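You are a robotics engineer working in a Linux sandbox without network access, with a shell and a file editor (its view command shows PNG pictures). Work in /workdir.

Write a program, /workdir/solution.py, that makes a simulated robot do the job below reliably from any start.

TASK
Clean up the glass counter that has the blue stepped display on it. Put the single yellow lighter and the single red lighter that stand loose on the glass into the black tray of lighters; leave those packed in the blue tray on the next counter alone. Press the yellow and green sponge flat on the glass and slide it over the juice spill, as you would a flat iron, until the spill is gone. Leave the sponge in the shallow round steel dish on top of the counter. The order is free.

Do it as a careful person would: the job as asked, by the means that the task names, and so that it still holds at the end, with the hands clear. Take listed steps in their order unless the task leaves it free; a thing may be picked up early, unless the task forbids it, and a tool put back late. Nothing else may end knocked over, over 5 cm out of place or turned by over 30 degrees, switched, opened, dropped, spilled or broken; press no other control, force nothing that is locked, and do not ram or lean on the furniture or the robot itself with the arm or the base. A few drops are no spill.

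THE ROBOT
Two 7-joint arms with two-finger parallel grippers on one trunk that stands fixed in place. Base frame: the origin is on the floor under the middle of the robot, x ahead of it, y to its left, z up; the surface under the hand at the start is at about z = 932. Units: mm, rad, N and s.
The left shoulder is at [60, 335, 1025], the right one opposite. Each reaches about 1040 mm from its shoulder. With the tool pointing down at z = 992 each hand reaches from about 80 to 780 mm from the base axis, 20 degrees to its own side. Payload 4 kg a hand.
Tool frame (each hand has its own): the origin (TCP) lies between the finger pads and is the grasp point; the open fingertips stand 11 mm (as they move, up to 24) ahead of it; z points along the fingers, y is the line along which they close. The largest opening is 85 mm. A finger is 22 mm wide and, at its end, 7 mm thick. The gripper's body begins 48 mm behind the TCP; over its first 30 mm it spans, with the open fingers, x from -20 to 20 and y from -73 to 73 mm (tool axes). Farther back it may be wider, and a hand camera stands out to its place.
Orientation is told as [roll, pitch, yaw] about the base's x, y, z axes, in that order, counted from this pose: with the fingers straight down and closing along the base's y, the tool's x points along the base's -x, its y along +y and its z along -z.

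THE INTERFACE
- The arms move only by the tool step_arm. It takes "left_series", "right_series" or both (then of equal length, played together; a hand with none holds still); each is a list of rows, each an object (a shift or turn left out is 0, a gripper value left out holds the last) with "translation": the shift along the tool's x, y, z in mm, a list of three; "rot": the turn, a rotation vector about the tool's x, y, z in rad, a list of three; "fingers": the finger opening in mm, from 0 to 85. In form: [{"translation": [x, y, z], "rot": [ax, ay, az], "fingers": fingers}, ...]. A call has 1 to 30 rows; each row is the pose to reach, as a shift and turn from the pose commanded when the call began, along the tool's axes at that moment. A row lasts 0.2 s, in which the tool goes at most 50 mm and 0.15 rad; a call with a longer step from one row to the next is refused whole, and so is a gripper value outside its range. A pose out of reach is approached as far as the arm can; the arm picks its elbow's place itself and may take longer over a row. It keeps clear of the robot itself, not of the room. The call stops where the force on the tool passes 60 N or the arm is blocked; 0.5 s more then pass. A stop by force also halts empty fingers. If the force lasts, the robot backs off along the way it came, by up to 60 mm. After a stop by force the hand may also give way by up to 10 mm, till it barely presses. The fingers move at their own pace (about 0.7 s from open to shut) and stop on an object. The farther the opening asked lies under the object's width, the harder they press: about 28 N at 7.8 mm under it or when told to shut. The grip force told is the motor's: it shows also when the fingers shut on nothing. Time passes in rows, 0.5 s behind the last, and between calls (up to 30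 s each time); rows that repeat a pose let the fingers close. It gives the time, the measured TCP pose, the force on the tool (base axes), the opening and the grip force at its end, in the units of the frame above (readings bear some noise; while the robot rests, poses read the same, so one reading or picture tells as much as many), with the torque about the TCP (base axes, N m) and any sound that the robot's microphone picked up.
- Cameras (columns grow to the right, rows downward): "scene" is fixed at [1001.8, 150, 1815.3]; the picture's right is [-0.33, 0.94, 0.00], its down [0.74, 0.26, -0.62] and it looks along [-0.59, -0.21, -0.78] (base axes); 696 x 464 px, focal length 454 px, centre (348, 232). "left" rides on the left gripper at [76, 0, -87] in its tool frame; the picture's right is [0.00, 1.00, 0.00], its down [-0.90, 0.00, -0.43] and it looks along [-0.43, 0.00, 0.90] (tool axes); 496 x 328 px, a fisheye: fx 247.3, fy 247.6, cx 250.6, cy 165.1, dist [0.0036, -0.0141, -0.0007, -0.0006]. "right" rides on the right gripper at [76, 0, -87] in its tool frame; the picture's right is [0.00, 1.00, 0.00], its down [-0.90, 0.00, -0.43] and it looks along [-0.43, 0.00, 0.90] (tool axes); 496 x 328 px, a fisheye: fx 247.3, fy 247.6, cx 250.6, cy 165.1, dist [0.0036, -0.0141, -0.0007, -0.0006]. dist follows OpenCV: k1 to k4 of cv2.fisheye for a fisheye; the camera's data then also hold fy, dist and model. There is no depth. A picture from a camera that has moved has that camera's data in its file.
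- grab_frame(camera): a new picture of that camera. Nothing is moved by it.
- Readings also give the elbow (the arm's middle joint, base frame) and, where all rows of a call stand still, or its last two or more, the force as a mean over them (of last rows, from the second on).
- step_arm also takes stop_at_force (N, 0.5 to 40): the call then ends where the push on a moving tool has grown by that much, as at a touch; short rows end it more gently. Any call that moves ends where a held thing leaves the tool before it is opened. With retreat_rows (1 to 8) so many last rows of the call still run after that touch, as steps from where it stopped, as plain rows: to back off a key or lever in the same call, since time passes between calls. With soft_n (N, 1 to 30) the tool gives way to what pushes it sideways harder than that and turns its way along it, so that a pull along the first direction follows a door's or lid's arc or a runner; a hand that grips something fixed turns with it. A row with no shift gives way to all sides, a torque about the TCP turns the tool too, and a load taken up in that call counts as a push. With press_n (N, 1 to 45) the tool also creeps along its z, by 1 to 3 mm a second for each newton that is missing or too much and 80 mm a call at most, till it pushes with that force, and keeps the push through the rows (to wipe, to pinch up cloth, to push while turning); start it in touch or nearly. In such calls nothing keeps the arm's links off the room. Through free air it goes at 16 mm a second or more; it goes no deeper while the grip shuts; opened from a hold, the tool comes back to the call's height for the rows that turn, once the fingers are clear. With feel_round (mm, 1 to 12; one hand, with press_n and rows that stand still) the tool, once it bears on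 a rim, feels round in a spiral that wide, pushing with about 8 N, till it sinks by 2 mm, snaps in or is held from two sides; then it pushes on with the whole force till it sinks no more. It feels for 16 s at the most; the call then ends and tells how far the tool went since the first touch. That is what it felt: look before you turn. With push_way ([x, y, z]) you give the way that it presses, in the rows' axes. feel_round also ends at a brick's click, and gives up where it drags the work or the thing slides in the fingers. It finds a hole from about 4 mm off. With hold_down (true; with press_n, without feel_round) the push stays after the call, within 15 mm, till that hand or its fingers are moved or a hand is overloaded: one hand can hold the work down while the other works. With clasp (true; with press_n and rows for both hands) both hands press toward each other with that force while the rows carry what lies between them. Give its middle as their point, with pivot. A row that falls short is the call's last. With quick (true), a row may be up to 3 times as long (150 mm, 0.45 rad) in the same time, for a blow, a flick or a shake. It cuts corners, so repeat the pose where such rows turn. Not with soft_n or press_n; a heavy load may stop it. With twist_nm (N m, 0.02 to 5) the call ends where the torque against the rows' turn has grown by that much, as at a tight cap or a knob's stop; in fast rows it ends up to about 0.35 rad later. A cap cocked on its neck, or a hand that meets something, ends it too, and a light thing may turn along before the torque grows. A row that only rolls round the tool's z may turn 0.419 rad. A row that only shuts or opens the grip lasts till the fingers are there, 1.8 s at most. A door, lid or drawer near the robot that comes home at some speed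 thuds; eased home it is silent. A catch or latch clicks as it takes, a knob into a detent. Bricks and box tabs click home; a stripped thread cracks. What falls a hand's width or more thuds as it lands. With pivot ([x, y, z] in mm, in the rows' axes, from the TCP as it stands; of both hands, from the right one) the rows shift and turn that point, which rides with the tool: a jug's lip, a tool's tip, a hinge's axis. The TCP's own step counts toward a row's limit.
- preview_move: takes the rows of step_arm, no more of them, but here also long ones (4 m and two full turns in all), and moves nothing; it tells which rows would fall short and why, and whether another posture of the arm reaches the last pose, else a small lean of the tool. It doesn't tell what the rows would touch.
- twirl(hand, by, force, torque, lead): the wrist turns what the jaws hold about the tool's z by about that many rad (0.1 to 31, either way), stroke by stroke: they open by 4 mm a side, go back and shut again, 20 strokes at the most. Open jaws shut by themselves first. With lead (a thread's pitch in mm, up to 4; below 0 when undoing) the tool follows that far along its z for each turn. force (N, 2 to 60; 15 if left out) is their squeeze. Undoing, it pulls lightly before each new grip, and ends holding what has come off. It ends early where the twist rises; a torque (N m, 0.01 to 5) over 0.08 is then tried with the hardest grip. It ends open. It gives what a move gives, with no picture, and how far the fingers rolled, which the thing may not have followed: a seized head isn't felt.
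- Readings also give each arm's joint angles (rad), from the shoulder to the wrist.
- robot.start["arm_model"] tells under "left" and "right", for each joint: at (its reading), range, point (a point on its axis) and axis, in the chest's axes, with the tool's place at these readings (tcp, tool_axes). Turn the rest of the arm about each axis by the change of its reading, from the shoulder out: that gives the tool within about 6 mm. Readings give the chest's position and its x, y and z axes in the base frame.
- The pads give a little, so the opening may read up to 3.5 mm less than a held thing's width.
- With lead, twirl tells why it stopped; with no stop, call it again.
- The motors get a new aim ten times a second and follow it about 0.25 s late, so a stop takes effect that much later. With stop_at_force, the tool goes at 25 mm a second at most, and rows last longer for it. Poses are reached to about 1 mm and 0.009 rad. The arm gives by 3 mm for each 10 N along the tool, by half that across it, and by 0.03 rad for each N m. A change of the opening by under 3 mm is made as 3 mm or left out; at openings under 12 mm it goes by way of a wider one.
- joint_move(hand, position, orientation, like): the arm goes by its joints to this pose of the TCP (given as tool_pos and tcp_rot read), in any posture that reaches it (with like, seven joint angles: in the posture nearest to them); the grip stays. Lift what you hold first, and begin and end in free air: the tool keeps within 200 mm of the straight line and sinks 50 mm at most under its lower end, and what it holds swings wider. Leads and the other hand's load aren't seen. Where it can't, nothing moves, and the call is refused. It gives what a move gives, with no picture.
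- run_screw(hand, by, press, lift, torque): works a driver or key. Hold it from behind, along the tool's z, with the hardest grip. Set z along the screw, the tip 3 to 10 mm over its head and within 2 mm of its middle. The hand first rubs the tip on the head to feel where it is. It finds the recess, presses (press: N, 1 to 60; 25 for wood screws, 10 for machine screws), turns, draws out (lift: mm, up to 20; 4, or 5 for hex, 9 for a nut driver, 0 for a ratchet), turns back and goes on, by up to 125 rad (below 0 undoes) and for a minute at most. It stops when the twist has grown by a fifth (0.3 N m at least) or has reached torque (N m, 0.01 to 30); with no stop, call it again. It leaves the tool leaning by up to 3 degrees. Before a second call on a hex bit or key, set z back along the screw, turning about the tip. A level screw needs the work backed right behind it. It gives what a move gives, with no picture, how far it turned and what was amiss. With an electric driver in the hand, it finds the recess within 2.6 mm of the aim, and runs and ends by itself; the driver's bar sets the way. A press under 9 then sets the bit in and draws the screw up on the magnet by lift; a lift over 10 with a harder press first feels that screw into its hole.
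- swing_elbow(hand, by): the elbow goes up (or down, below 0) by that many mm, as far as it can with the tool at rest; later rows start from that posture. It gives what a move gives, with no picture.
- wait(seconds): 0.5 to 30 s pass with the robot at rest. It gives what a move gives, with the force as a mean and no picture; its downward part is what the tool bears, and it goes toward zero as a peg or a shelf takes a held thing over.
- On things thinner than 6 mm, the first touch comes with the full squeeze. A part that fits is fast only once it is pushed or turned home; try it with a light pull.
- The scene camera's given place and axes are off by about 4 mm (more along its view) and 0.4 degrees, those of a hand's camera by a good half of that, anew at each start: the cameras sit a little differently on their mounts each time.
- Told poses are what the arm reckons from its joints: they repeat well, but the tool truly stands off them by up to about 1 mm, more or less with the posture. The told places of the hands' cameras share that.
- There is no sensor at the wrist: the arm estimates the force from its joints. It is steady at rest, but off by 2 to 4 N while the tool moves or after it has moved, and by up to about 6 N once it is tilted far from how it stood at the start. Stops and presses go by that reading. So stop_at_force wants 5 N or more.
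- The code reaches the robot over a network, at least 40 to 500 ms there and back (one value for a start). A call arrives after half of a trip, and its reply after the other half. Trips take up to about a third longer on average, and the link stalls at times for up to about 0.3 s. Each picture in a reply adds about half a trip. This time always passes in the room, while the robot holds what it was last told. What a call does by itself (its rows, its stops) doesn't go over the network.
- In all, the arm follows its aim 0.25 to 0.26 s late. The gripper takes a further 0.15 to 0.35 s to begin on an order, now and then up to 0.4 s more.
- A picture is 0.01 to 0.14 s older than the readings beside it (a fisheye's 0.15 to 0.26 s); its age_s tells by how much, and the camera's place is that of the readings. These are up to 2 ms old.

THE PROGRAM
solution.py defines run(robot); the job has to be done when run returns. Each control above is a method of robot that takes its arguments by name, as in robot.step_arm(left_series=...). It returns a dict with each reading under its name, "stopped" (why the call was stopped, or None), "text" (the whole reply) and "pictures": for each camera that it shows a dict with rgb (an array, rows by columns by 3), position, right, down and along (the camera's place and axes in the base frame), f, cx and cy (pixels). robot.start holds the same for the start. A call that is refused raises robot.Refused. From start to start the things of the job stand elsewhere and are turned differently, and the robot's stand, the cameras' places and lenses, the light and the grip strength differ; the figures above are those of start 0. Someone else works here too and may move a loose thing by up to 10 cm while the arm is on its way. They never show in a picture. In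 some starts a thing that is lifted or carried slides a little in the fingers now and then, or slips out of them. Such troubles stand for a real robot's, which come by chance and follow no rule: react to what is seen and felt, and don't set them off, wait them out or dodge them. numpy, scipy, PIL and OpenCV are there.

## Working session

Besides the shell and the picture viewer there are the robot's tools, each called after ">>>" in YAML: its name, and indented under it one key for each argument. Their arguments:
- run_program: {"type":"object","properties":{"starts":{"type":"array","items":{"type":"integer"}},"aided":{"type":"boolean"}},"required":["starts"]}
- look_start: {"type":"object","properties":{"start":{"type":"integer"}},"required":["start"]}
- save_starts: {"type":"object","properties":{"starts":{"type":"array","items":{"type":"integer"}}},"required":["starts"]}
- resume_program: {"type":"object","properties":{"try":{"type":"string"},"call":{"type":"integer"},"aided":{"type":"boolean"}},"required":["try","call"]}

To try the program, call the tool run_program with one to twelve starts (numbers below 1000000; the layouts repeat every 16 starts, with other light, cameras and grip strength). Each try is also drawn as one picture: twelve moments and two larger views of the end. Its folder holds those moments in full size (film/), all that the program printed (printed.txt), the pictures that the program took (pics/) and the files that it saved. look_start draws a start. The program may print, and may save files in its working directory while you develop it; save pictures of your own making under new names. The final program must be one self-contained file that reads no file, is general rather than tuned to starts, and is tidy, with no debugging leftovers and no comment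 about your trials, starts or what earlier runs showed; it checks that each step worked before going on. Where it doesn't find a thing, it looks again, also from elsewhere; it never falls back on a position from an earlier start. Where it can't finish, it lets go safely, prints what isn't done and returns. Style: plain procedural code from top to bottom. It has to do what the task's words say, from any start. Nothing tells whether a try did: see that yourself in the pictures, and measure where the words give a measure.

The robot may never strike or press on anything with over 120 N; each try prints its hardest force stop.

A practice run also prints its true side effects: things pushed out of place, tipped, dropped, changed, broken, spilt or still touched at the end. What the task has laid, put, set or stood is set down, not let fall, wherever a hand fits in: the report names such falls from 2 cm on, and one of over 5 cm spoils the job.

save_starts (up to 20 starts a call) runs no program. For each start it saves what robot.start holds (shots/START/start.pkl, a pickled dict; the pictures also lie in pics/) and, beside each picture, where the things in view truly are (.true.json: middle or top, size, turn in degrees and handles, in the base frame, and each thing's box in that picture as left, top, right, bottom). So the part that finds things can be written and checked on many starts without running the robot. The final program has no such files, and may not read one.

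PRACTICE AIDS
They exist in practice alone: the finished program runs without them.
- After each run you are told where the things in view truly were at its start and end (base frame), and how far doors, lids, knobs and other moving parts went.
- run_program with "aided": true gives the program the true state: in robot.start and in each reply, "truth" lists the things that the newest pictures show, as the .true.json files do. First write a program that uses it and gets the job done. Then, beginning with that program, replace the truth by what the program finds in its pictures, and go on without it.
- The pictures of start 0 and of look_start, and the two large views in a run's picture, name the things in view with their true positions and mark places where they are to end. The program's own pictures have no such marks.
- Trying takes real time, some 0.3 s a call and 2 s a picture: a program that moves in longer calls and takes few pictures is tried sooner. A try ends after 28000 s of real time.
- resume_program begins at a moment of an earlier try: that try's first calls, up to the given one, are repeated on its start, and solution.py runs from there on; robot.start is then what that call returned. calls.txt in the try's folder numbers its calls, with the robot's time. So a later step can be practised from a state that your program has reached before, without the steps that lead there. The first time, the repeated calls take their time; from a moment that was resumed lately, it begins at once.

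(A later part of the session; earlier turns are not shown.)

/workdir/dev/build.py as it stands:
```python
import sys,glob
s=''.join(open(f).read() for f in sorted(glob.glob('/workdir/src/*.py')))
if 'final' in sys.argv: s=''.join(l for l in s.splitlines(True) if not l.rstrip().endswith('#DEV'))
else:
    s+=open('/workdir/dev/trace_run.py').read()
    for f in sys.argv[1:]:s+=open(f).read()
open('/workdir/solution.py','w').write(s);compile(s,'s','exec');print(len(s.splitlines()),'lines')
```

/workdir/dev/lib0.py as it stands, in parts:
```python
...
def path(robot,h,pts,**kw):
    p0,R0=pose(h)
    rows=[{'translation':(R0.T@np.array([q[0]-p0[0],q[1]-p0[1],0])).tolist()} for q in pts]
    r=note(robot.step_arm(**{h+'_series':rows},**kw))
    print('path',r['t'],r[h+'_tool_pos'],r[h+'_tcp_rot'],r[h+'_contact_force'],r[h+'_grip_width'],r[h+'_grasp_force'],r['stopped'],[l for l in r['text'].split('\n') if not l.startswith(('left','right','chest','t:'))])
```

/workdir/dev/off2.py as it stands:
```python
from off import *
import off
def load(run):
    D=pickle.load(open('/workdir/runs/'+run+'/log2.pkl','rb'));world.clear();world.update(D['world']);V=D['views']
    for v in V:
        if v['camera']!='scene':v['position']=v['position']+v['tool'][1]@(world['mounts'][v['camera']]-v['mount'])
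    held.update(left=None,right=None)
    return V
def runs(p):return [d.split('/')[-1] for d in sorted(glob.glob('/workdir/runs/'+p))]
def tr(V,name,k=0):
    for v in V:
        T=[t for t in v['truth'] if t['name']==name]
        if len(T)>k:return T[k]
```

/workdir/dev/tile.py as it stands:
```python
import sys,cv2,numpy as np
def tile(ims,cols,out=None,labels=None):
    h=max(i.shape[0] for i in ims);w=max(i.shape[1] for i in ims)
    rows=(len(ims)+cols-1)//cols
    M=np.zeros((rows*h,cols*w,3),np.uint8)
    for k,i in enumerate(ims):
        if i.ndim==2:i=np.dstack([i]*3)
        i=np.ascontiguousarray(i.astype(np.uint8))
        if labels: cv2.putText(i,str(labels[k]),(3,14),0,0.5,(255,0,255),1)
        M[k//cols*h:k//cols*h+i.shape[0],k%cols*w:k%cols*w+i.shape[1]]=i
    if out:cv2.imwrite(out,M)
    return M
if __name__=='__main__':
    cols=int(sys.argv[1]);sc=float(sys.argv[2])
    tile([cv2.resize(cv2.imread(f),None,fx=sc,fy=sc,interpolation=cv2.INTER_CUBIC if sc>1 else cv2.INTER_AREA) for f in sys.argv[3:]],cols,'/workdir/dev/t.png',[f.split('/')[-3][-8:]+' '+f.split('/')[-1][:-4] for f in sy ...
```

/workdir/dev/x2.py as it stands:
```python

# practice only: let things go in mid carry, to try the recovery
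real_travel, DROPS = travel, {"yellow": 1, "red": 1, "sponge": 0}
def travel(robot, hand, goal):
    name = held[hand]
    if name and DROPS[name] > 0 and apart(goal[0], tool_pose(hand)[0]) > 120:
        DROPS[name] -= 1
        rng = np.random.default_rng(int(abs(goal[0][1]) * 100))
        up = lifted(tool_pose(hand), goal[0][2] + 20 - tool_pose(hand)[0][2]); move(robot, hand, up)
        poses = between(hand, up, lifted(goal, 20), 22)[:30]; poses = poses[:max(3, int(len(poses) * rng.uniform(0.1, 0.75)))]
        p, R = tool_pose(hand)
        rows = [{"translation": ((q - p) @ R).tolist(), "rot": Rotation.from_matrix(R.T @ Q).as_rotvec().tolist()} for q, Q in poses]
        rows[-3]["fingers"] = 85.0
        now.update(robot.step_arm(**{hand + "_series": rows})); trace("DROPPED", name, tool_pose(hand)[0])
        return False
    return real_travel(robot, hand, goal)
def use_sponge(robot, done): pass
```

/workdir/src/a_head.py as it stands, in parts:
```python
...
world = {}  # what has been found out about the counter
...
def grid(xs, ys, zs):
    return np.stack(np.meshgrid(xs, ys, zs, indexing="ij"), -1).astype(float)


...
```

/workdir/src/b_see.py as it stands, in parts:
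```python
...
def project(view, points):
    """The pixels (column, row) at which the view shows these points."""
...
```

```bash
cd /workdir && awk '$2>205' runs/012_start2/trace.txt | cut -c1-210 | sed 's/q \[[^]]*\]//' | head -110
```

```text
  . 206.6 L [ 589.1  172.1 1067.1] err [-0.4  0.  -0.7] 2 F [-0.4, -0.4, 0.1] w 85.2 0.1  joints 
  . 206.6 view 20 left
  . 206.6 TRUE red [704. 211. 985.] -122.0 tilt 0 [946.0, 1025.0]
  . 216.8 L [ 599.5  273.  1067.1] err [0.2 0.  0.2] 3 F [-1.0, 0.8, -0.9] w 85.2 0.1  joints 
  . 216.8 view 21 left
  . 216.8 in tray red 547
  . 222.6 L [ 280.  335. 1220.] err [-0.1  0.   0.3] 1 F [-1.2, -0.3, -0.6] w 85.2 0.1  joints 
  . 226.8 R [ 370.5 -244.4 1042.7] err [ 0.5  0.3 -0.6] 3 F [0.8, -2.8, -0.3] w 85.2 0.0  joints 
  . 226.8 view 22 right
  . 226.8 quality 0.79 [0.07]
  . 226.8 found sponge [ 401.  -250.   958.1] 169 z [0. 0. 1.] ERR [ 1.  -0.   0.1 -0.2]
  . 228.9 R [ 386.2 -247.2  999.4] err [-0.8 -0.9  0.2] 1 F [-0.7, 0.1, 0.0] w 85.2 0.0   
  . 231.2 R [ 396.3 -249.1  971.2] err [0.2 0.8 0.4] 1 F [1.2, -1.0, -0.4] w 85.2 0.2  {'stop_at_force': 12} 
  . 233.8 R [ 396.7 -248.1  974.6] err [0. 0. 0.] 0 F [0.2, -1.7, 5.8] w 30.8 12.7  {'fingers': 28.0} 
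  . 235.5 R [ 396.3 -249.1  991.2] err [-0.4 -0.1 -2.8] 4 F [0.4, -1.7, -1.1] w 30.4 10.4   
  . 237.4 R [ 395.9 -249.2 1062.1] err [ 0.1 -0.4  0.2] 0 F [0.0, -1.5, -1.4] w 30.4 9.9   
  . 242.7 R [ 465.1  199.1 1062.1] err [ 0.1 -0.1 -0.4] 8 F [0.1, -1.2, 0.0] w 30.4 10.7   
  . 244.2 R [ 465.1  199.1 1006.2] err [ 0.2 -0.9  0.2] 4 F [-0.2, -2.2, -1.6] w 30.4 10.3   
  . 246.0 R [465.1 199.1 980.2] err [-0.4  0.9  1.1] 4 F [0.2, -2.1, 1.9] w 30.8 10.9   
  . 252.3 R [467.7 177.3 971.2] err [ 1.2 -1.4  2. ] 5 F [0.5, -4.6, 7.5] w 30.8 12.3  press 
  . 258.7 R [382.3 181.3 971.2] err [ 1.3 -0.6  1.7] 8 F [0.7, -5.0, 7.4] w 31.2 12.1  press 
  . 265.0 R [453.7 159.6 971.2] err [-3.   5.7  1.2] 14 F [0.1, 1.7, 6.2] w 31.2 12.8  press 
  . 271.1 R [452.9 194.7 971.2] err [ 2.9 -1.9  1.4] 13 F [1.6, 1.8, 6.5] w 30.8 13.0  press 
  . 277.3 R [421.1 178.1 971.2] err [-1.  -3.7  1.1] 5 F [-1.5, -5.4, 8.2] w 31.2 13.8  press 
  . 279.4 R [ 420.1  174.4 1022.3] err [-0.5  1.3 -5.8] 4 F [0.4, 0.2, -1.1] w 30.4 10.1   
  . 280.8 R [ 419.6  175.7 1042.1] err [-0.1 -0.1  0.6] 2 F [-1.0, -1.5, -1.4] w 30.4 10.4   
  . 283.5 R [ 448.8   -8.7 1042.1] err [ 0.3  0.1 -0.1] 2 F [0.5, 0.0, -0.4] w 30.4 10.3   
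  . 289.1 L [ 311.7  207.5 1067.1] err [-0.2 -0.1  0.1] 3 F [-1.2, 1.1, -0.1] w 85.2 0.1  joints 
  . 289.1 view 23 left
  . 289.1 TRUE in hand sponge [-3.1 -0.4 24.2] tilt None yaw 0
  . 301.2 L [ 393.   295.8 1067.1] err [ 0.2 -0.2 -0.3] 6 F [-0.3, 1.2, 0.1] w 85.2 0.0  joints 
  . 301.2 view 24 left
  . 301.2 TRUE in hand sponge [-3.1 -0.4 24.2] tilt None yaw 0
  . 309.2 L [ 280.  335. 1220.] err [-0.3 -0.3  0.1] 2 F [-0.3, 2.1, -0.1] w 85.2 0.0  joints 
  . 310.5 R [ 449.    -8.2 1062.1] err [-0.2  0.1 -0.7] 2 F [1.1, -1.8, -0.8] w 30.4 10.7   
  . 313.4 R [ 465.1  199.1 1062.1] err [-0.2 -0.2 -0.4] 2 F [-0.2, -1.4, -1.2] w 30.4 9.8   
  . 314.9 R [ 465.1  199.1 1006.2] err [0.2 0.2 0.2] 3 F [0.1, -2.0, 0.0] w 30.4 10.1   
  . 316.7 R [465.1 199.1 980.2] err [-0.4  0.1  1.3] 7 F [0.0, -0.7, 1.5] w 30.4 10.8   
  . 323.0 R [467.7 177.3 971.2] err [ 0.3 -1.1  1.3] 5 F [-0.3, -4.1, 6.7] w 31.2 12.8  press 
  . 329.3 R [382.3 181.3 971.2] err [ 2.1 -0.4  1.6] 6 F [1.0, -4.9, 6.5] w 31.2 12.7  press 
  . 335.7 R [453.7 159.6 971.2] err [-3.6  4.8  2. ] 16 F [0.8, 0.1, 5.7] w 30.8 12.1  press 
  . 341.8 R [452.9 194.7 971.2] err [ 2.1 -0.7  1.5] 14 F [2.3, 2.1, 7.9] w 30.8 12.4  press 
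  . 348.0 R [421.1 178.1 971.2] err [-0.4 -3.1  1. ] 5 F [-0.4, -4.9, 6.8] w 31.2 12.6  press 
  . 350.1 R [ 420.7  175.  1022.2] err [-0.4  0.4 -5. ] 4 F [0.3, -1.9, -0.8] w 30.4 10.1   
  . 351.5 R [ 420.3  175.4 1042.1] err [-0.2 -0.4  0.1] 0 F [0.3, -1.4, -1.2] w 30.4 10.6   
  . 354.2 R [ 448.8   -8.7 1042.1] err [0.2 0.6 0.2] 3 F [0.7, -1.2, -0.3] w 30.4 9.9   
  . 359.8 L [ 311.7  207.5 1067.1] err [0.1 0.1 0. ] 2 F [-1.1, 1.3, 0.8] w 85.2 0.1  joints 
  . 359.8 view 25 left
  . 359.8 TRUE in hand sponge [-2.8 -0.1 23.6] tilt None yaw 0
  . 371.9 L [ 393.   295.8 1067.1] err [ 0.2  0.2 -0.2] 3 F [0.2, 1.7, 0.1] w 85.2 0.1  joints 
  . 371.9 view 26 left
  . 371.9 TRUE in hand sponge [-2.8 -0.1 23.5] tilt None yaw 0
  . 379.9 L [ 280.  335. 1220.] err [ 0.2 -0.2  0.1] 4 F [-1.8, 0.7, 0.3] w 85.2 0.1  joints 
  . 379.9 faded 0 1.0 rest []
  . 381.9 R [ 423.    81.  1072.1] err [-0.8 -0.2  0.8] 4 F [0.7, -1.3, 1.1] w 30.4 10.0   
  . 381.9 view 27 right
  . 381.9 TRUE in hand sponge [-2.4 -0.2 23.8] tilt None yaw 3
  . 385.7 R [ 423.  -179.  1072.1] err [ 0.2  0.3 -0.8] 4 F [0.2, -2.5, -0.4] w 30.4 10.6   
  . 385.7 view 28 right
  . 385.7 TRUE in hand sponge [-3.3  0.2 24.1] tilt None yaw 3
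  . 385.7 quality 0.51 []
  . 385.7 found dish [402.5 -49.  942.1] 0 z [0. 0. 1.] ERR [1.5 0.  0.1 0. ]
  . 388.4 R [ 397.   -49.  1042.1] err [0.5 0.4 0.4] 4 F [-0.3, -2.3, -0.8] w 30.4 10.5   
  . 389.6 R [ 397.   -49.  1031.9] err [-0.5 -0.1  0.4] 6 F [-0.6, -2.8, -0.6] w 30.4 10.7   
  . 392.9 R [397.  -49.  986.9] err [ 0.  -0.1  2.2] 5 F [0.5, -2.4, 3.6] w 30.8 10.9  {'stop_at_force': 15} 
  . 395.3 R [396.8 -49.1 989. ] err [0. 0. 0.] 0 F [0.6, -1.8, -0.7] w 70.9 0.0  {'fingers': 70} 
  . 397.4 R [ 389.2  -49.4 1043.5] err [ 0.8 -0.1 -2.2] 0 F [0.3, -0.9, -1.9] w 70.9 0.1   
  . 399.1 R [ 390.1  -49.6 1041.2] err [0. 0. 0.] 0 F [0.3, -0.9, -1.8] w 85.2 0.0  {'fingers': 85.0} 
  . 408.3 R [ 361.2 -161.7 1067.1] err [-0.1  0.4  0. ] 3 F [-0.1, -1.7, -1.0] w 85.2 0.0  joints 
  . 408.3 view 29 right
  . 408.3 TRUE sponge [394. -49. 976.] 0.0 tilt None 1005.0
  . 421.2 R [ 284.3  -69.6 1067.1] err [ 0.2  0.1 -0.6] 5 F [1.5, -3.3, -0.1] w 85.2 0.2  joints 
  . 421.2 view 30 right
  . 421.2 quality 0.79 []
  . 421.2 found sponge [394.8 -49.6 977.9] 180 z [0.3 0.  0.9] ERR [ 0.8 -0.6  1.9 -0. ]
  . 430.1 R [ 280. -335. 1220.] err [ 0.4  0.1 -0.3] 3 F [0.7, -1.8, -1.3] w 85.2 0.0  joints 
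```

```bash
cd /workdir && cat > dev/spill.py <<'E'
# top-down view of the spill's place: before, after round 1, after the last round
import sys;sys.path.insert(0,'/workdir/dev')
from off2 import *
rows=[]
for r in runs(sys.argv[1]):
    V=load(r);m=world['spill'].mean(0)
    P=m+grid(np.arange(100,-100,-1.25),np.arange(100,-100,-1.25),[0])[:,:,0]
    def top(v):
        u=project(v,P).astype(np.float32);return cv2.remap(np.clip(v['rgb']*world['gains'][v['camera']],0,255).astype(np.uint8),u[...,0],u[...,1],cv2.INTER_LINEAR)[:,:,::-1]
    S=[v for v in V[:10] if v['camera']!='scene'];b=min(S,key=lambda v:np.linalg.norm(project(v,m)-[250,130]))
    first=[i for i,v in enumerate(V) if v['camera']=='right' and i>10][0]
    L=[v for v in V[first:] if v['camera']=='left']
    rows.append(np.vstack([top(b),top(L[0]),top(L[-2]),top(L[-1])]))
tile(rows,len(rows),'/workdir/dev/t.png',[r[4:] for r in runs(sys.argv[1])])
E
python3 dev/spill.py '012*'
```

```text
(no output)
```

View /workdir/dev/t.png

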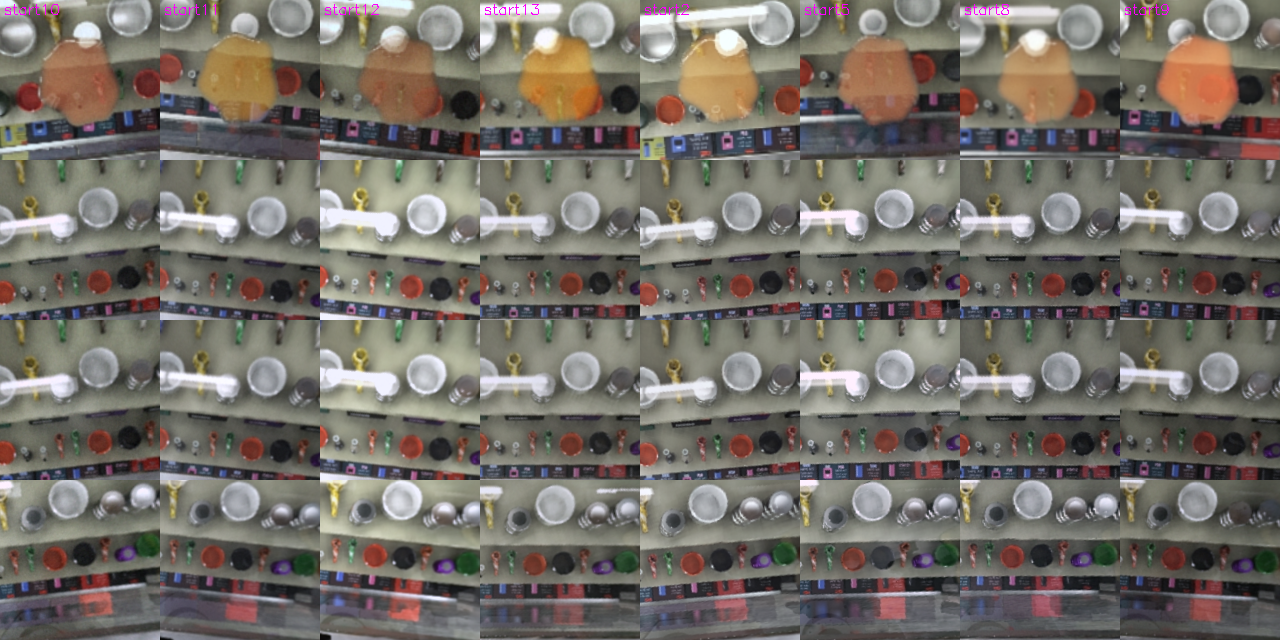

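```bash
cd /workdir && python3 dev/tile.py 2 1.2 runs/012_start2/pics/192_right.png runs/012_start2/pics/197_right.png runs/012_start2/pics/113_left.png runs/012_start2/pics/118_left.png
```

```text
(no output)
```

View /workdir/dev/t.png

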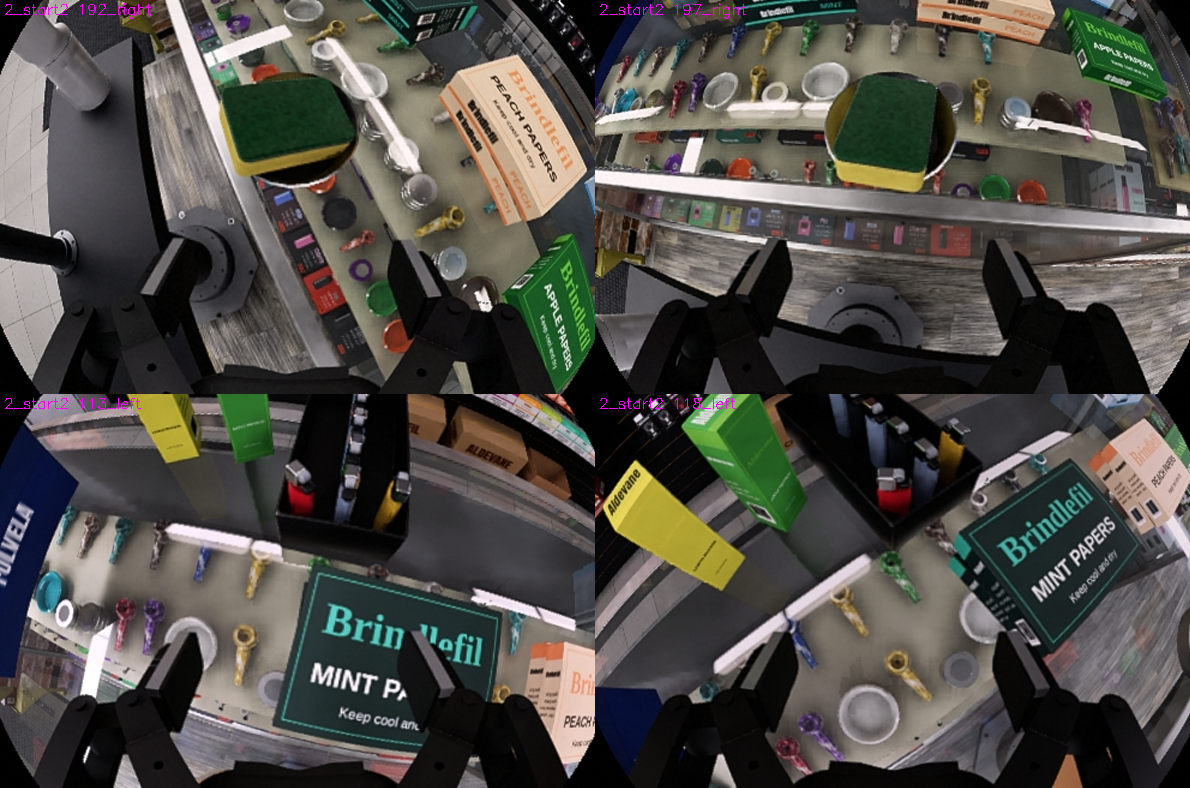

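View /workdir/runs/012_start2/film/11_430s.png

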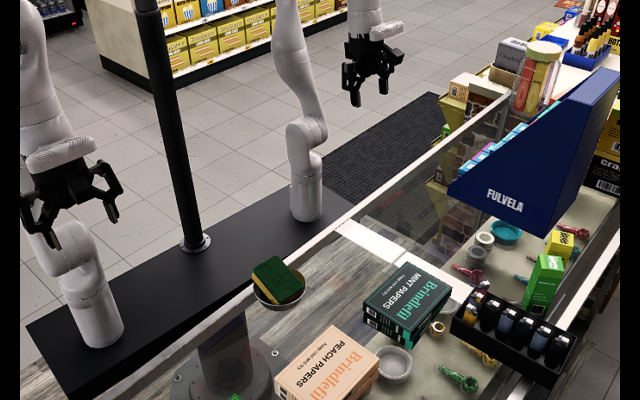

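```bash
cd /workdir && python3 dev/build.py dev/x2.py
```

```text
1236 lines
```

>>> run_program:
  starts: [0,1,3,4,6,7]
  aided: true

```text
start 0: the program ran to its end; ended at 943 s after 409 calls; force stops 0; side effects: none; picture: runs/013_start0/film.png
truly, at the start (base frame, mm): lighter middle [517.0, 208.0, 972.0], turned -37.0 degrees; black lighter tray top [737.0, -83.0, 936.0], turned 94.0 degrees; lighter middle [553.0, 270.0, 972.0], turned -57.0 degrees; sponge middle [349.0, -502.0, 948.0]; used ashtray top [347.0, -22.0, 936.0], turned -179.0 degrees; rolling paper box middle [557.0, 40.0, 971.0], turned -87.0 degrees; rolling paper box middle [557.0, 40.0, 945.0], turned -82.0 degrees; used steel ashtray middle [347.0, -22.0, 947.0], turned -179.0 degrees; pouch pack middle [484.0, 474.0, 1059.0], turned -87.0 degrees; rolling paper box middle [560.0, -191.0, 971.0], turned -87.0 degrees; pouch pack middle [417.0, 470.0, 974.0], turned -87.0 degrees; pouch pack middle [550.0, 478.0, 1144.0], turned -87.0 degrees; rolling paper box middle [560.0, -191.0, 945.0], turned -90.0 degrees; incense box middle [737.0, 221.0, 1002.0], turned -57.0 degrees; incense box middle [722.0, 300.0, 1002.0], turned -67.0 degrees; pouch pack middle [481.0, 532.0, 1059.0], turned -86.0 degrees
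truly, at the end (base frame, mm): lighter middle [707.0, -26.0, 976.0], turned 4.0 degrees; black lighter tray top [737.0, -83.0, 936.0], turned 94.0 degrees; lighter middle [512.0, 211.0, 938.0], turned -116.0 degrees; sponge middle [349.0, -502.0, 948.0]; used ashtray top [347.0, -22.0, 936.0], turned -179.0 degrees; pouch pack middle [484.0, 474.0, 1059.0], turned -87.0 degrees; pouch pack middle [417.0, 470.0, 974.0], turned -87.0 degrees; pouch pack middle [481.0, 532.0, 1059.0], turned -86.0 degrees; pouch pack middle [415.0, 528.0, 974.0], turned -86.0 degrees; pouch pack middle [476.0, 590.0, 1059.0], turned -87.0 degrees; pouch pack middle [411.0, 586.0, 974.0], turned -86.0 degrees; blue counter display middle [518.0, 528.0, 1107.0], turned -87.0 degrees; rolling paper box middle [532.0, -393.0, 945.0], turned -85.0 degrees; rolling paper box middle [560.0, -191.0, 971.0], turned -87.0 degrees; rolling paper box middle [560.0, -191.0, 945.0], turned -90.0 degrees; used steel ashtray middle [347.0, -22.0, 947.0], turned -179.0 degrees
Done: put the yellow lighter into the tray
NOT done: put the red lighter into the tray
NOT done: wipe the spill away
NOT done: leave the sponge in the dish
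cpu 53 t 943.0 pictures 59

start 1: the program ran to its end; ended at 655 s after 282 calls; force stops 0; side effects: none; picture: runs/013_start1/film.png
truly, at the start (base frame, mm): lighter middle [534.0, 185.0, 974.0], turned -40.0 degrees; black lighter tray top [756.0, -111.0, 939.0], turned 66.0 degrees; lighter middle [574.0, 245.0, 974.0], turned -60.0 degrees; sponge middle [341.0, -457.0, 951.0]; used ashtray top [361.0, -287.0, 939.0], turned -94.0 degrees; rolling paper box middle [565.0, 15.0, 974.0], turned -90.0 degrees; used steel ashtray middle [361.0, -287.0, 950.0], turned -94.0 degrees; rolling paper box middle [555.0, -215.0, 974.0], turned -90.0 degrees; rolling paper box middle [565.0, 15.0, 948.0], turned -85.0 degrees; rolling paper box middle [555.0, -215.0, 948.0], turned -93.0 degrees; rolling paper box middle [516.0, -415.0, 948.0], turned -88.0 degrees; pouch pack middle [516.0, 453.0, 1062.0], turned -90.0 degrees; incense box middle [754.0, 185.0, 1005.0], turned -60.0 degrees; pouch pack middle [450.0, 452.0, 977.0], turned -90.0 degrees; pouch pack middle [583.0, 453.0, 1147.0], turned -90.0 degrees; incense box middle [744.0, 265.0, 1005.0], turned -70.0 degrees
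truly, at the end (base frame, mm): lighter middle [720.0, -127.0, 978.0], turned -24.0 degrees; black lighter tray top [756.0, -111.0, 939.0], turned 66.0 degrees; lighter middle [743.0, -72.0, 978.0], turned -25.0 degrees; sponge middle [341.0, -457.0, 951.0]; used ashtray top [361.0, -287.0, 939.0], turned -94.0 degrees; used steel ashtray middle [361.0, -287.0, 950.0], turned -94.0 degrees; pouch pack middle [516.0, 453.0, 1062.0], turned -90.0 degrees; pouch pack middle [450.0, 452.0, 977.0], turned -90.0 degrees; pouch pack middle [517.0, 511.0, 1062.0], turned -90.0 degrees; pouch pack middle [451.0, 511.0, 977.0], turned -89.0 degrees; pouch pack middle [515.0, 569.0, 1062.0], turned -90.0 degrees; rolling paper box middle [516.0, -415.0, 948.0], turned -88.0 degrees; pouch pack middle [450.0, 569.0, 977.0], turned -89.0 degrees; rolling paper box middle [555.0, -215.0, 974.0], turned -90.0 degrees; blue counter display middle [554.0, 505.0, 1110.0], turned -90.0 degrees; rolling paper box middle [555.0, -215.0, 948.0], turned -93.0 degrees
Done: put the yellow lighter into the tray
Done: put the red lighter into the tray
NOT done: wipe the spill away
NOT done: leave the sponge in the dish
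cpu 34 t 654.7 pictures 46

start 3: the program ran to its end; ended at 689 s after 279 calls; force stops 0; side effects: none; picture: runs/013_start3/film.png
truly, at the start (base frame, mm): lighter middle [573.0, 174.0, 980.0], turned -45.0 degrees; black lighter tray top [785.0, -122.0, 945.0], turned -110.0 degrees; lighter middle [618.0, 230.0, 980.0], turned -65.0 degrees; sponge middle [326.0, -444.0, 957.0]; used ashtray top [380.0, -214.0, 944.0], turned -23.0 degrees; rolling paper box middle [588.0, 2.0, 979.0], turned -95.0 degrees; rolling paper box middle [588.0, 2.0, 953.0], turned -90.0 degrees; used steel ashtray middle [380.0, -214.0, 955.0], turned -23.0 degrees; rolling paper box middle [559.0, -226.0, 979.0], turned -95.0 degrees; pouch pack middle [578.0, 442.0, 1067.0], turned -95.0 degrees; pouch pack middle [512.0, 448.0, 982.0], turned -95.0 degrees; rolling paper box middle [559.0, -226.0, 953.0], turned -98.0 degrees; pouch pack middle [644.0, 437.0, 1152.0], turned -95.0 degrees; incense box middle [792.0, 156.0, 1010.0], turned -65.0 degrees; incense box middle [789.0, 236.0, 1010.0], turned -75.0 degrees; rolling paper box middle [503.0, -422.0, 953.0], turned -93.0 degrees
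truly, at the end (base frame, mm): lighter middle [770.0, -86.0, 984.0], turned -20.0 degrees; black lighter tray top [785.0, -122.0, 945.0], turned -110.0 degrees; lighter middle [784.0, -48.0, 984.0], turned -20.0 degrees; sponge middle [326.0, -444.0, 957.0]; used ashtray top [380.0, -214.0, 944.0], turned -23.0 degrees; used steel ashtray middle [380.0, -214.0, 955.0], turned -23.0 degrees; pouch pack middle [512.0, 448.0, 982.0], turned -95.0 degrees; pouch pack middle [578.0, 442.0, 1067.0], turned -95.0 degrees; rolling paper box middle [503.0, -422.0, 953.0], turned -93.0 degrees; rolling paper box middle [559.0, -226.0, 979.0], turned -95.0 degrees; rolling paper box middle [559.0, -226.0, 953.0], turned -98.0 degrees; glass taster middle [417.0, -706.0, 1039.0], turned -85.0 degrees; blue counter display middle [620.0, 491.0, 1115.0], turned -95.0 degrees; glass taster middle [447.0, -703.0, 1039.0], turned -85.0 degrees
Done: put the yellow lighter into the tray
Done: put the red lighter into the tray
NOT done: wipe the spill away
NOT done: leave the sponge in the dish
cpu 31 t 688.7 pictures 45

start 4: the program ran to its end; ended at 553 s after 270 calls; force stops 0; side effects: lighter was dropped, not set down; lighter was let fall 10 cm into its place; picture: runs/013_start4/film.png
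truly, at the start (base frame, mm): lighter middle [549.0, 163.0, 978.0], turned -42.0 degrees; black lighter tray top [739.0, -73.0, 943.0], turned 77.0 degrees; lighter middle [591.0, 221.0, 978.0], turned -62.0 degrees; sponge middle [307.0, -329.0, 955.0]; used ashtray top [342.0, -179.0, 942.0], turned -173.0 degrees; used steel ashtray middle [342.0, -179.0, 953.0], turned -173.0 degrees; rolling paper box middle [554.0, -238.0, 977.0], turned -92.0 degrees; rolling paper box middle [554.0, -238.0, 951.0], turned -95.0 degrees; pouch pack middle [541.0, 431.0, 1065.0], turned -92.0 degrees; rolling paper box middle [572.0, -8.0, 977.0], turned -92.0 degrees; pouch pack middle [474.0, 433.0, 980.0], turned -92.0 degrees; rolling paper box middle [572.0, -8.0, 951.0], turned -88.0 degrees; rolling paper box middle [507.0, -436.0, 951.0], turned -90.0 degrees; pouch pack middle [543.0, 489.0, 1065.0], turned -92.0 degrees; pouch pack middle [477.0, 491.0, 980.0], turned -92.0 degrees; pouch pack middle [608.0, 487.0, 1150.0], turned -92.0 degrees
truly, at the end (base frame, mm): lighter middle [725.0, -20.0, 982.0], turned -13.0 degrees; black lighter tray top [739.0, -74.0, 943.0], turned 77.0 degrees; lighter middle [642.0, -1.0, 944.0], turned -178.0 degrees; sponge middle [307.0, -329.0, 955.0]; used ashtray top [342.0, -179.0, 942.0], turned -173.0 degrees; pouch pack middle [541.0, 431.0, 1065.0], turned -92.0 degrees; used steel ashtray middle [342.0, -179.0, 953.0], turned -173.0 degrees; pouch pack middle [474.0, 433.0, 980.0], turned -92.0 degrees; pouch pack middle [543.0, 489.0, 1065.0], turned -92.0 degrees; pouch pack middle [607.0, 428.0, 1150.0], turned -92.0 degrees; pouch pack middle [477.0, 491.0, 980.0], turned -92.0 degrees; rolling paper box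 middle [507.0, -436.0, 951.0], turned -90.0 degrees; pouch pack middle [608.0, 487.0, 1150.0], turned -92.0 degrees; pouch pack middle [544.0, 547.0, 1065.0], turned -92.0 degrees; pouch pack middle [479.0, 550.0, 980.0], turned -92.0 degrees; rolling paper box middle [554.0, -238.0, 977.0], turned -92.0 degrees
Done: put the yellow lighter into the tray
NOT done: put the red lighter into the tray
NOT done: wipe the spill away
NOT done: leave the sponge in the dish
cpu 77 t 553.2 pictures 96

start 6: the program ran to its end; ended at 317 s after 128 calls; force stops 0; side effects: none; picture: runs/013_start6/film.png
truly, at the start (base frame, mm): lighter middle [477.0, 223.0, 971.0], turned -36.0 degrees; black lighter tray top [706.0, -17.0, 936.0], turned 87.0 degrees; lighter middle [512.0, 286.0, 971.0], turned -56.0 degrees; sponge middle [308.0, -256.0, 948.0]; used ashtray top [304.0, -41.0, 936.0], turned 177.0 degrees; used steel ashtray middle [304.0, -41.0, 947.0], turned 177.0 degrees; rolling paper box middle [527.0, -174.0, 971.0], turned -86.0 degrees; rolling paper box middle [520.0, 56.0, 971.0], turned -86.0 degrees; rolling paper box middle [527.0, -174.0, 945.0], turned -89.0 degrees; rolling paper box middle [520.0, 56.0, 945.0], turned -81.0 degrees; pouch pack middle [439.0, 489.0, 1059.0], turned -86.0 degrees; pouch pack middle [506.0, 494.0, 1144.0], turned -86.0 degrees; pouch pack middle [373.0, 484.0, 974.0], turned -86.0 degrees; incense box middle [696.0, 240.0, 1002.0], turned -56.0 degrees; incense box middle [680.0, 319.0, 1002.0], turned -66.0 degrees; pouch pack middle [435.0, 547.0, 1059.0], turned -85.0 degrees
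truly, at the end (base frame, mm): lighter middle [677.0, -37.0, 975.0], turned -2.0 degrees; black lighter tray top [706.0, -17.0, 936.0], turned 87.0 degrees; lighter middle [677.0, 14.0, 975.0], turned -90.0 degrees; sponge middle [308.0, -256.0, 948.0]; used ashtray top [304.0, -41.0, 936.0], turned 177.0 degrees; blue counter display middle [473.0, 544.0, 1107.0], turned -86.0 degrees; rolling paper box middle [503.0, -376.0, 945.0], turned -84.0 degrees; rolling paper box middle [527.0, -174.0, 971.0], turned -86.0 degrees; rolling paper box middle [527.0, -174.0, 945.0], turned -89.0 degrees; used steel ashtray middle [304.0, -41.0, 947.0], turned 177.0 degrees; glass taster middle [464.0, -670.0, 1031.0], turned -76.0 degrees; glass taster middle [493.0, -662.0, 1031.0], turned -76.0 degrees; glass taster middle [522.0, -655.0, 1031.0], turned -76.0 degrees; rolling paper box middle [520.0, 56.0, 971.0], turned -86.0 degrees
Done: put the yellow lighter into the tray
Done: put the red lighter into the tray
NOT done: wipe the spill away
NOT done: leave the sponge in the dish
cpu 25 t 316.4 pictures 28

start 7: the program ran to its end; ended at 864 s after 337 calls; force stops 0; side effects: none; picture: runs/013_start7/film.png
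truly, at the start (base frame, mm): lighter middle [540.0, 278.0, 976.0], turned -36.0 degrees; black lighter tray top [742.0, -90.0, 941.0], turned 100.0 degrees; lighter middle [576.0, 341.0, 976.0], turned -56.0 degrees; sponge middle [350.0, -218.0, 953.0]; used ashtray top [352.0, -94.0, 940.0], turned 88.0 degrees; used steel ashtray middle [352.0, -94.0, 951.0], turned 88.0 degrees; rolling paper box middle [581.0, 111.0, 975.0], turned -86.0 degrees; rolling paper box middle [581.0, 111.0, 949.0], turned -82.0 degrees; rolling paper box middle [587.0, -119.0, 975.0], turned -86.0 degrees; pouch pack middle [504.0, 544.0, 1063.0], turned -86.0 degrees; rolling paper box middle [587.0, -119.0, 949.0], turned -89.0 degrees; pouch pack middle [571.0, 549.0, 1148.0], turned -86.0 degrees; pouch pack middle [438.0, 540.0, 978.0], turned -86.0 degrees; rolling paper box middle [561.0, -322.0, 949.0], turned -84.0 degrees; pouch pack middle [501.0, 602.0, 1063.0], turned -86.0 degrees; incense box middle [759.0, 293.0, 1006.0], turned -56.0 degrees
truly, at the end (base frame, mm): lighter middle [707.0, -37.0, 980.0], turned -169.0 degrees; black lighter tray top [743.0, -90.0, 941.0], turned 100.0 degrees; lighter middle [715.0, -76.0, 980.0], turned -170.0 degrees; sponge middle [350.0, -218.0, 953.0]; used ashtray top [352.0, -94.0, 940.0], turned 88.0 degrees; used steel ashtray middle [352.0, -94.0, 951.0], turned 88.0 degrees; rolling paper box middle [561.0, -322.0, 949.0], turned -84.0 degrees; glass taster middle [519.0, -615.0, 1035.0], turned -76.0 degrees; glass taster middle [548.0, -608.0, 1035.0], turned -76.0 degrees; blue counter display middle [538.0, 599.0, 1111.0], turned -86.0 degrees; glass taster middle [526.0, -641.0, 1035.0], turned -76.0 degrees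; glass taster middle [577.0, -600.0, 1035.0], turned -76.0 degrees; glass taster middle [555.0, -633.0, 1035.0], turned -76.0 degrees; rolling paper box middle [587.0, -119.0, 975.0], turned -86.0 degrees; rolling paper box middle [581.0, 111.0, 975.0], turned -86.0 degrees
Done: put the yellow lighter into the tray
Done: put the red lighter into the tray
NOT done: wipe the spill away
NOT done: leave the sponge in the dish
cpu 42 t 863.7 pictures 48
```

```bash
cd /workdir && for s in 0 4; do echo == $s; grep -E "DROPPED|TRUE (red|yel)|found (red|yel)|FOUND NO|raising room|pinching room|touch at|REFUSED|ends|plan " runs/013_start$s/trace.txt | cut -c1-170 | head -60; done
```

```text
== 0
  . 22.0 TRUE yellow [517. 208. 972.] -37.0 tilt 0 [932.0, 1011.0]
  . 22.0 TRUE red [553. 270. 972.] -57.0 tilt 0 [932.0, 1011.0]
  . 54.7 found yellow [517.3 208.  964.5] -36 z [0. 0. 1.] ERR [ 0.3 -0.   1.   1. ]
  . 54.7 found red [553.7 270.5 964.5] -55 z [0. 0. 1.] ERR [0.7 0.5 1.  2.2]
  . 78.9 found yellow [516.8 209.1 964.5] 146 z [0. 0. 1.] ERR [-0.2  1.1  1.   3.2]
  . 78.9 plan 45 56 0 heading -22 here 17.0 both 6.37
  . 97.0 DROPPED yellow [ 549.5  161.8 1091.3]
  . 102.0 TRUE yellow [457. 187. 938.] -21.0 tilt 90 [932.0, 944.0]
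  . 113.3 ends 0.59 [4, 16]
  . 113.3 ends 0.59 [4, 17]
  . 113.3 found yellow [458.2 195.1 943.6] -20 z [-0.3 -0.9 -0. ] ERR [ 1.2  8.1 14.1  0.7]
  . 140.6 ends 0.58 [6, 43]
  . 140.6 found yellow [456.6 196.3 943.2] -21 z [-0.4 -0.9 -0. ] ERR [-0.4  9.3 13.7 -0.3]
  . 140.6 raising room 8.68
  . 157.5 touch at -4.53
  . 175.2 touch at 0.79
  . 185.3 TRUE yellow [520. 208. 972.] 90.0 tilt 0 [932.0, 1011.0]
  . 196.7 found yellow [519.5 209.4 964.5] 90 z [0. 0. 1.] ERR [-0.5  1.4  1.   0.4]
  . 196.7 plan 45 56 0 heading 78 here 17.0 both 6.37
  . 240.0 touch at 0.38
  . 246.9 TRUE yellow [707. -26. 976.] 4.0 tilt 0 [936.0, 1015.0]
  . 271.1 found red [553.2 271.4 964.5] 125 z [0. 0. 1.] ERR [0.2 1.4 1.  2.4]
  . 271.1 plan 45 56 90 heading 35 here 20.0 both 7.97
  . 290.8 DROPPED red [ 579.1  188.3 1091.1]
  . 292.7 TRUE red [519. 283. 938.] 18.0 tilt 90 [932.0, 944.0]
  . 296.6 ends 0.72 [80, -26]
  . 296.6 found red [519.9 276.4 938.8] -162 z [-0.3  1.   0. ] ERR [ 0.9 -6.6  9.3  0.1]
  . 296.6 raising room -44.95
  . 296.6 pinching room 20.0
  . 309.9 touch at -0.11
  . 326.5 touch at 2.21
  . 338.1 TRUE red [511. 212. 938.] 58.0 tilt 90 [932.0, 944.0]
  . 349.5 ends 0.81 [83, 35]
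  . 349.5 found red [515.8 209.5 938.8] -121 z [-0.9  0.5  0. ] ERR [ 4.8 -2.5  9.3  0.7]
  . 349.5 raising room 20
  . 376.3 touch at -0.14
  . 391.9 TRUE red [519. 214. 938.] 56.0 tilt 90 [932.0, 944.0]
  . 403.2 ends 0.81 [105, 47]
  . 403.2 found red [523.5 211.5 939.2] -123 z [-0.8  0.6  0. ] ERR [ 4.5 -2.5  9.7  0.6]
  . 403.2 raising room 20
  . 430.1 touch at -0.75
  . 448.6 touch at 0.79
  . 459.6 TRUE red [520. 208. 972.] -90.0 tilt 0 [932.0, 1011.0]
  . 471.0 found red [519.9 208.9 964.5] 92 z [0. 0. 1.] ERR [-0.1  0.9  1.   2. ]
  . 471.0 plan 45 56 0 heading 80 here 17.0 both 6.37
  . 506.3 TRUE red [535. 287. 944.] 162.0 tilt 90 [932.0, 956.0]
  . 517.6 ends 0.41 [31, 8]
  . 517.6 found red [532.8 279.3 951.1] 163 z [0.3 1.  0. ] ERR [-2.2 -7.7 15.6  0.8]
  . 533.2 ends 0.39 [38, -9]
  . 533.2 found red [537.4 279.1 940.8] 163 z [0.3 1.  0. ] ERR [ 2.4 -7.9  5.3  0.6]
  . 533.2 raising room -47.38
  . 533.2 pinching room 20.0
  . 547.4 touch at -1.89
  . 564.6 touch at 2.41
  . 576.2 TRUE red [511. 212. 944.] -100.0 tilt 90 [932.0, 956.0]
  . 587.6 ends 0.4 [78, 42]
  . 587.6 found red [519.6 214.  942.1] -117 z [-0.9  0.5  0. ] ERR [  8.6   2.    6.6 -17.4]
  . 587.6 raising room 20
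  . 615.3 touch at -3.6
  . 629.6 TRUE red [517. 217. 944.] -142.0 tilt 90 [932.0, 956.0]
== 4
  . 23.3 TRUE yellow [549. 163. 978.] -42.0 tilt 0 [938.0, 1017.0]
  . 23.3 TRUE red [591. 221. 978.] -62.0 tilt 0 [938.0, 1017.0]
  . 57.3 ends 0.41 [0, 0]
  . 57.3 found yellow [547.3 161.5 971.6] 140 z [0. 0. 1.] ERR [-1.7 -1.5  2.1  1.5]
  . 57.3 found red [589.8 220.4 971.6] 115 z [0. 0. 1.] ERR [-1.2 -0.6  2.1 -3. ]
  . 84.0 found yellow [546.8 162.4 971.6] 136 z [0. 0. 1.] ERR [-2.2 -0.6  2.1 -2.3]
  . 84.0 plan 45 56 0 heading -32 here 17.0 both 6.37
  . 102.3 DROPPED yellow [ 611.4   89.5 1099.3]
  . 108.8 TRUE yellow [539. 151. 944.] -115.0 tilt 90 [938.0, 950.0]
  . 119.7 ends 0.7 [78, 17]
  . 119.7 found yellow [542.7 148.7 944.7] -116 z [-0.9  0.4  0. ] ERR [ 3.7 -2.3  9.2 -0.8]
  . 119.7 raising room 20
  . 146.7 touch at -0.61
  . 165.4 touch at 1.45
  . 175.3 TRUE yellow [551. 161. 978.] 90.0 tilt 0 [938.0, 1017.0]
  . 186.4 found yellow [549.4 161.5 971.6] 87 z [0. 0. 1.] ERR [-1.6  0.5  2.1 -2.9]
  . 186.4 plan 45 56 0 heading 63 here 14.0 both 6.37
  . 229.8 touch at -0.16
  . 237.3 TRUE yellow [725. -20. 982.] -13.0 tilt 0 [942.0, 1021.0]
  . 259.6 found red [590.5 220.5 971.6] 120 z [0. 0. 1.] ERR [-0.5 -0.5  2.1  2.5]
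  . 259.6 plan 45 56 90 heading 30 here 20.0 both 7.97
  . 281.1 DROPPED red [ 642.9   35.5 1098.8]
  . 283.3 TRUE red [642.  -1. 944.] -178.0 tilt 90 [938.0, 950.0]
  . 288.1 FOUND NO red
  . 305.8 FOUND NO red
  . 322.8 FOUND NO red
  . 343.2 FOUND NO red
  . 362.8 FOUND NO red
  . 380.4 FOUND NO red
  . 398.4 FOUND NO red
  . 418.6 FOUND NO red
  . 436.0 FOUND NO red
  . 453.9 FOUND NO red
  . 471.3 FOUND NO red
  . 491.4 FOUND NO red
  . 509.6 FOUND NO red
  . 526.9 FOUND NO red
  . 543.8 FOUND NO red
```

```bash
cd /workdir && awk '$2>349 && $2<395 || $2>470 && $2<510 || $2 > 600 && $2<680' runs/013_start0/trace.txt | sed 's/q \[[^]]*\]//' | cut -c1-210 | grep -v -E "quality|in tray"
```

```text
  . 349.5 L [ 411.4  282.7 1058.5] err [-0.1 -0.4 -0.2] 6 F [-2.0, 0.3, 1.6] w 84.7 0.2  joints 
  . 349.5 view 29 left
  . 349.5 ends 0.81 [83, 35]
  . 349.5 found red [515.8 209.5 938.8] -121 z [-0.9  0.5  0. ] ERR [ 4.8 -2.5  9.3  0.7]
  . 349.5 raising room 20
  . 352.0 L [ 411.2  282.3 1058.5] err [0. 0. 0.] 0 F [-1.9, 0.3, 1.7] w 46.0 0.0  {'fingers': 46.0} 
  . 355.9 L [ 411.2  282.3 1273.5] err [-1.1  0.8 -0.1] 2 F [-0.8, 0.9, 1.4] w 46.0 0.1   
  . 367.0 L [ 496.8  221.1 1273.5] err [-0.1  0.  -0.6] 5 F [-2.0, 2.8, 0.6] w 46.0 0.0  joints 
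  . 370.4 L [496.8 221.1 991.5] err [ 1.2 -1.   0.8] 8 F [0.9, 1.3, 2.1] w 46.0 0.1   
  . 372.4 L [496.8 221.1 970.5] err [-0.   0.6  0.2] 7 F [0.4, 1.4, 0.6] w 46.0 0.0  {'stop_at_force': 10} 
  . 376.3 L [496.8 221.1 946.5] err [-0.6 -0.4  9.9] 5 F [-0.2, 0.7, 2.7] w 46.0 0.5  {'stop_at_force': 8} stopped in row 17 (left hand): the force on the tool changed by as muc
  . 376.3 touch at -0.14
  . 377.3 L [496.2 220.7 959.4] err [ 0.2  0.3 -0.1] 3 F [0.2, 0.5, 0.6] w 46.0 0.0  {'stop_at_force': 12} 
  . 378.9 L [496.2 221.  959.2] err [0. 0. 0.] 0 F [0.0, 0.5, 0.6] w 24.0 28.1  {'fingers': 0} 
  . 380.7 L [496.2 220.7 979.4] err [ 0.  -0.4  0. ] 5 F [-0.9, 0.9, 1.0] w 24.0 26.7   
  . 382.2 L [ 496.2  220.3 1033.5] err [-0.7  0.4  0.1] 0 F [-1.3, -0.1, -0.9] w 24.0 27.6   
  . 383.2 L [ 499.   209.1 1033.5] err [-2.   9.6  0.3] 2432 F [-1.0, 1.2, -0.4] w 0.0 21.6   stopped in row 4 (left hand): the held thing left the tool; the comman
  . 385.2 L [ 496.7  218.4 1033.9] err [0. 0. 0.] 0 F [-0.7, 1.4, -0.6] w 85.1 0.0  {'fingers': 85.0} 
  . 391.9 L [ 399.6  179.3 1058.5] err [-0.  -0.3  0.4] 3 F [0.5, 1.1, 0.1] w 85.1 0.0  joints 
  . 391.9 view 30 left
  . 391.9 TRUE red [519. 214. 938.] 56.0 tilt 90 [932.0, 944.0]
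  . 471.0 L [ 409.5  278.9 1058.5] err [ 0.   0.2 -0.5] 4 F [-1.2, 1.3, 0.2] w 84.7 0.0  joints 
  . 471.0 view 33 left
  . 471.0 found red [519.9 208.9 964.5] 92 z [0. 0. 1.] ERR [-0.1  0.9  1.   2. ]
  . 471.0 plan 45 56 0 heading 80 here 17.0 both 6.37
  . 474.2 L [ 409.7  279.4 1058.9] err [0. 0. 0.] 0 F [-0.9, 1.6, 0.5] w 46.0 0.1  {'fingers': 46.0} 
  . 488.1 L [ 498.4   87.3 1058. ] err [-0.3 -0.1  0.1] 1 F [-1.1, 0.1, 0.9] w 46.0 0.0  joints 
  . 488.1 view 34 left
  . 488.1 last look 0.61 [-0.1  0.1  0. ]
  . 489.8 L [ 510.3  155.3 1044. ] err [0.2 1.  0.3] 1 F [-1.3, -2.4, 0.1] w 46.0 0.1   
  . 493.2 L [518.3 200.6 998. ] err [ 0.1 -0.8 -0.1] 1 F [-1.5, -2.1, 0.5] w 46.0 0.0  {'stop_at_force': 12} 
  . 495.0 L [518.4 199.8 998. ] err [0. 0. 0.] 0 F [-1.4, -2.0, 0.7] w 12.1 27.8  {'fingers': 0} 
  . 496.8 L [ 518.3  200.6 1018. ] err [-0.3 -0.5 -0.3] 7 F [-0.2, 0.0, -1.0] w 12.1 27.7   
  . 499.9 L [ 518.   200.1 1133.5] err [0.3 0.4 0.6] 2 F [-1.0, -0.8, 0.0] w 0.0 23.2   stopped in row 7 (left hand): the held thing left the tool; the comman
  . 501.9 L [ 518.3  200.5 1134.1] err [0. 0. 0.] 0 F [-0.9, -0.6, 0.0] w 84.7 0.1  {'fingers': 85.0} 
  . 506.3 L [ 403.8  178.5 1058.5] err [ 0.   0.1 -0.2] 3 F [1.2, 0.7, 1.7] w 84.7 0.0  joints 
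  . 506.3 view 35 left
  . 506.3 TRUE red [535. 287. 944.] 162.0 tilt 90 [932.0, 956.0]
  . 605.4 L [ 499.9  224.3 1273.5] err [-0.2 -0.2 -0.1] 6 F [-2.5, 2.7, 1.2] w 46.0 0.1  joints 
  . 608.8 L [499.9 224.3 994.8] err [-1.7  0.3  0. ] 7 F [0.4, 3.4, 1.6] w 46.0 0.2   
  . 610.6 L [499.9 224.3 973.8] err [0.8 0.  0. ] 2 F [-0.3, 0.9, 2.1] w 46.0 0.0  {'stop_at_force': 10} 
  . 615.3 L [499.9 224.3 949.8] err [-0.5  0.   6.4] 5 F [-0.6, 0.6, 3.1] w 46.0 0.0  {'stop_at_force': 8} stopped in row 21 (left hand): the force on the tool changed by as muc
  . 615.3 touch at -3.6
  . 616.3 L [499.4 224.3 959.2] err [ 0.2 -0.1 -0.2] 2 F [-0.6, 0.6, 0.2] w 46.0 0.1  {'stop_at_force': 12} 
  . 618.1 L [499.7 224.2 959.4] err [0. 0. 0.] 0 F [-0.3, 0.8, 0.6] w 12.1 28.2  {'fingers': 0} 
  . 619.7 L [499.4 224.3 979.2] err [ 0.1 -0.1  0.1] 9 F [-0.3, -0.5, 0.7] w 12.1 28.0   
  . 621.0 L [ 499.5  224.2 1033.5] err [-0.4  0.2  0.1] 3 F [-0.7, 1.8, 0.0] w 0.0 22.4   stopped in row 4 (left hand): the held thing left the tool; the comman
  . 623.2 L [ 499.1  224.5 1033.3] err [0. 0. 0.] 0 F [-0.9, 1.9, 0.1] w 84.7 0.1  {'fingers': 85.0} 
  . 629.6 L [ 403.8  182.5 1058.5] err [ 0.5 -0.3  0.4] 4 F [-1.3, 1.3, 1.0] w 84.7 0.0  joints 
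  . 629.6 view 41 left
  . 629.6 TRUE red [517. 217. 944.] -142.0 tilt 90 [932.0, 956.0]
  . 640.9 L [ 421.   282.4 1058.5] err [-0.2 -0.3 -0.2] 6 F [-0.3, 1.5, 0.2] w 84.7 0.0  joints 
  . 640.9 view 42 left
  . 640.9 ends 0.41 [99, 53]
  . 640.9 found red [526.6 220.1 941.3] -115 z [-0.9  0.4  0. ] ERR [ 9.6  3.1  5.8 27.1]
  . 640.9 raising room 20
  . 643.2 L [ 420.7  282.2 1058.5] err [0. 0. 0.] 0 F [-0.5, 1.6, 0.3] w 46.0 0.0  {'fingers': 46.0} 
  . 647.2 L [ 420.7  282.2 1273.5] err [-1.1  0.1 -0.1] 0 F [-0.6, 0.9, 0.1] w 46.0 0.1   
  . 658.7 L [ 506.5  229.4 1273.5] err [-0.1 -0.   0.5] 6 F [-2.4, 1.2, 0.5] w 46.0 0.1  joints 
  . 662.1 L [506.5 229.4 994.1] err [-1.5 -0.8 -0.3] 6 F [0.3, 2.0, 2.2] w 46.0 0.1   
  . 663.9 L [506.5 229.4 973.1] err [ 0.1 -0.2 -1.2] 9 F [-1.7, 0.9, 2.8] w 46.0 0.0  {'stop_at_force': 10} 
  . 668.5 L [506.5 229.4 949.1] err [-0.1  0.5  7.2] 8 F [-0.7, 0.2, 2.6] w 46.0 0.4  {'stop_at_force': 8} stopped in row 20 (left hand): the force on the tool changed by as muc
  . 668.5 touch at -2.75
  . 669.4 L [506.4 229.9 959.3] err [ 0.5 -0.8 -0.7] 8 F [-0.5, 0.9, 0.0] w 46.0 0.1  {'stop_at_force': 12} 
  . 671.4 L [507.  229.2 958.6] err [0. 0. 0.] 0 F [-0.4, 0.8, -0.1] w 12.1 27.5  {'fingers': 0} 
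  . 673.2 L [506.4 229.9 979.3] err [-0.2  0.1  0.4] 2 F [-0.5, 0.5, -2.0] w 12.1 28.5   
  . 674.7 L [ 506.2  230.  1033.5] err [-0.2 -0.6 -0.1] 0 F [-0.8, 0.7, -1.0] w 12.1 27.6   
```

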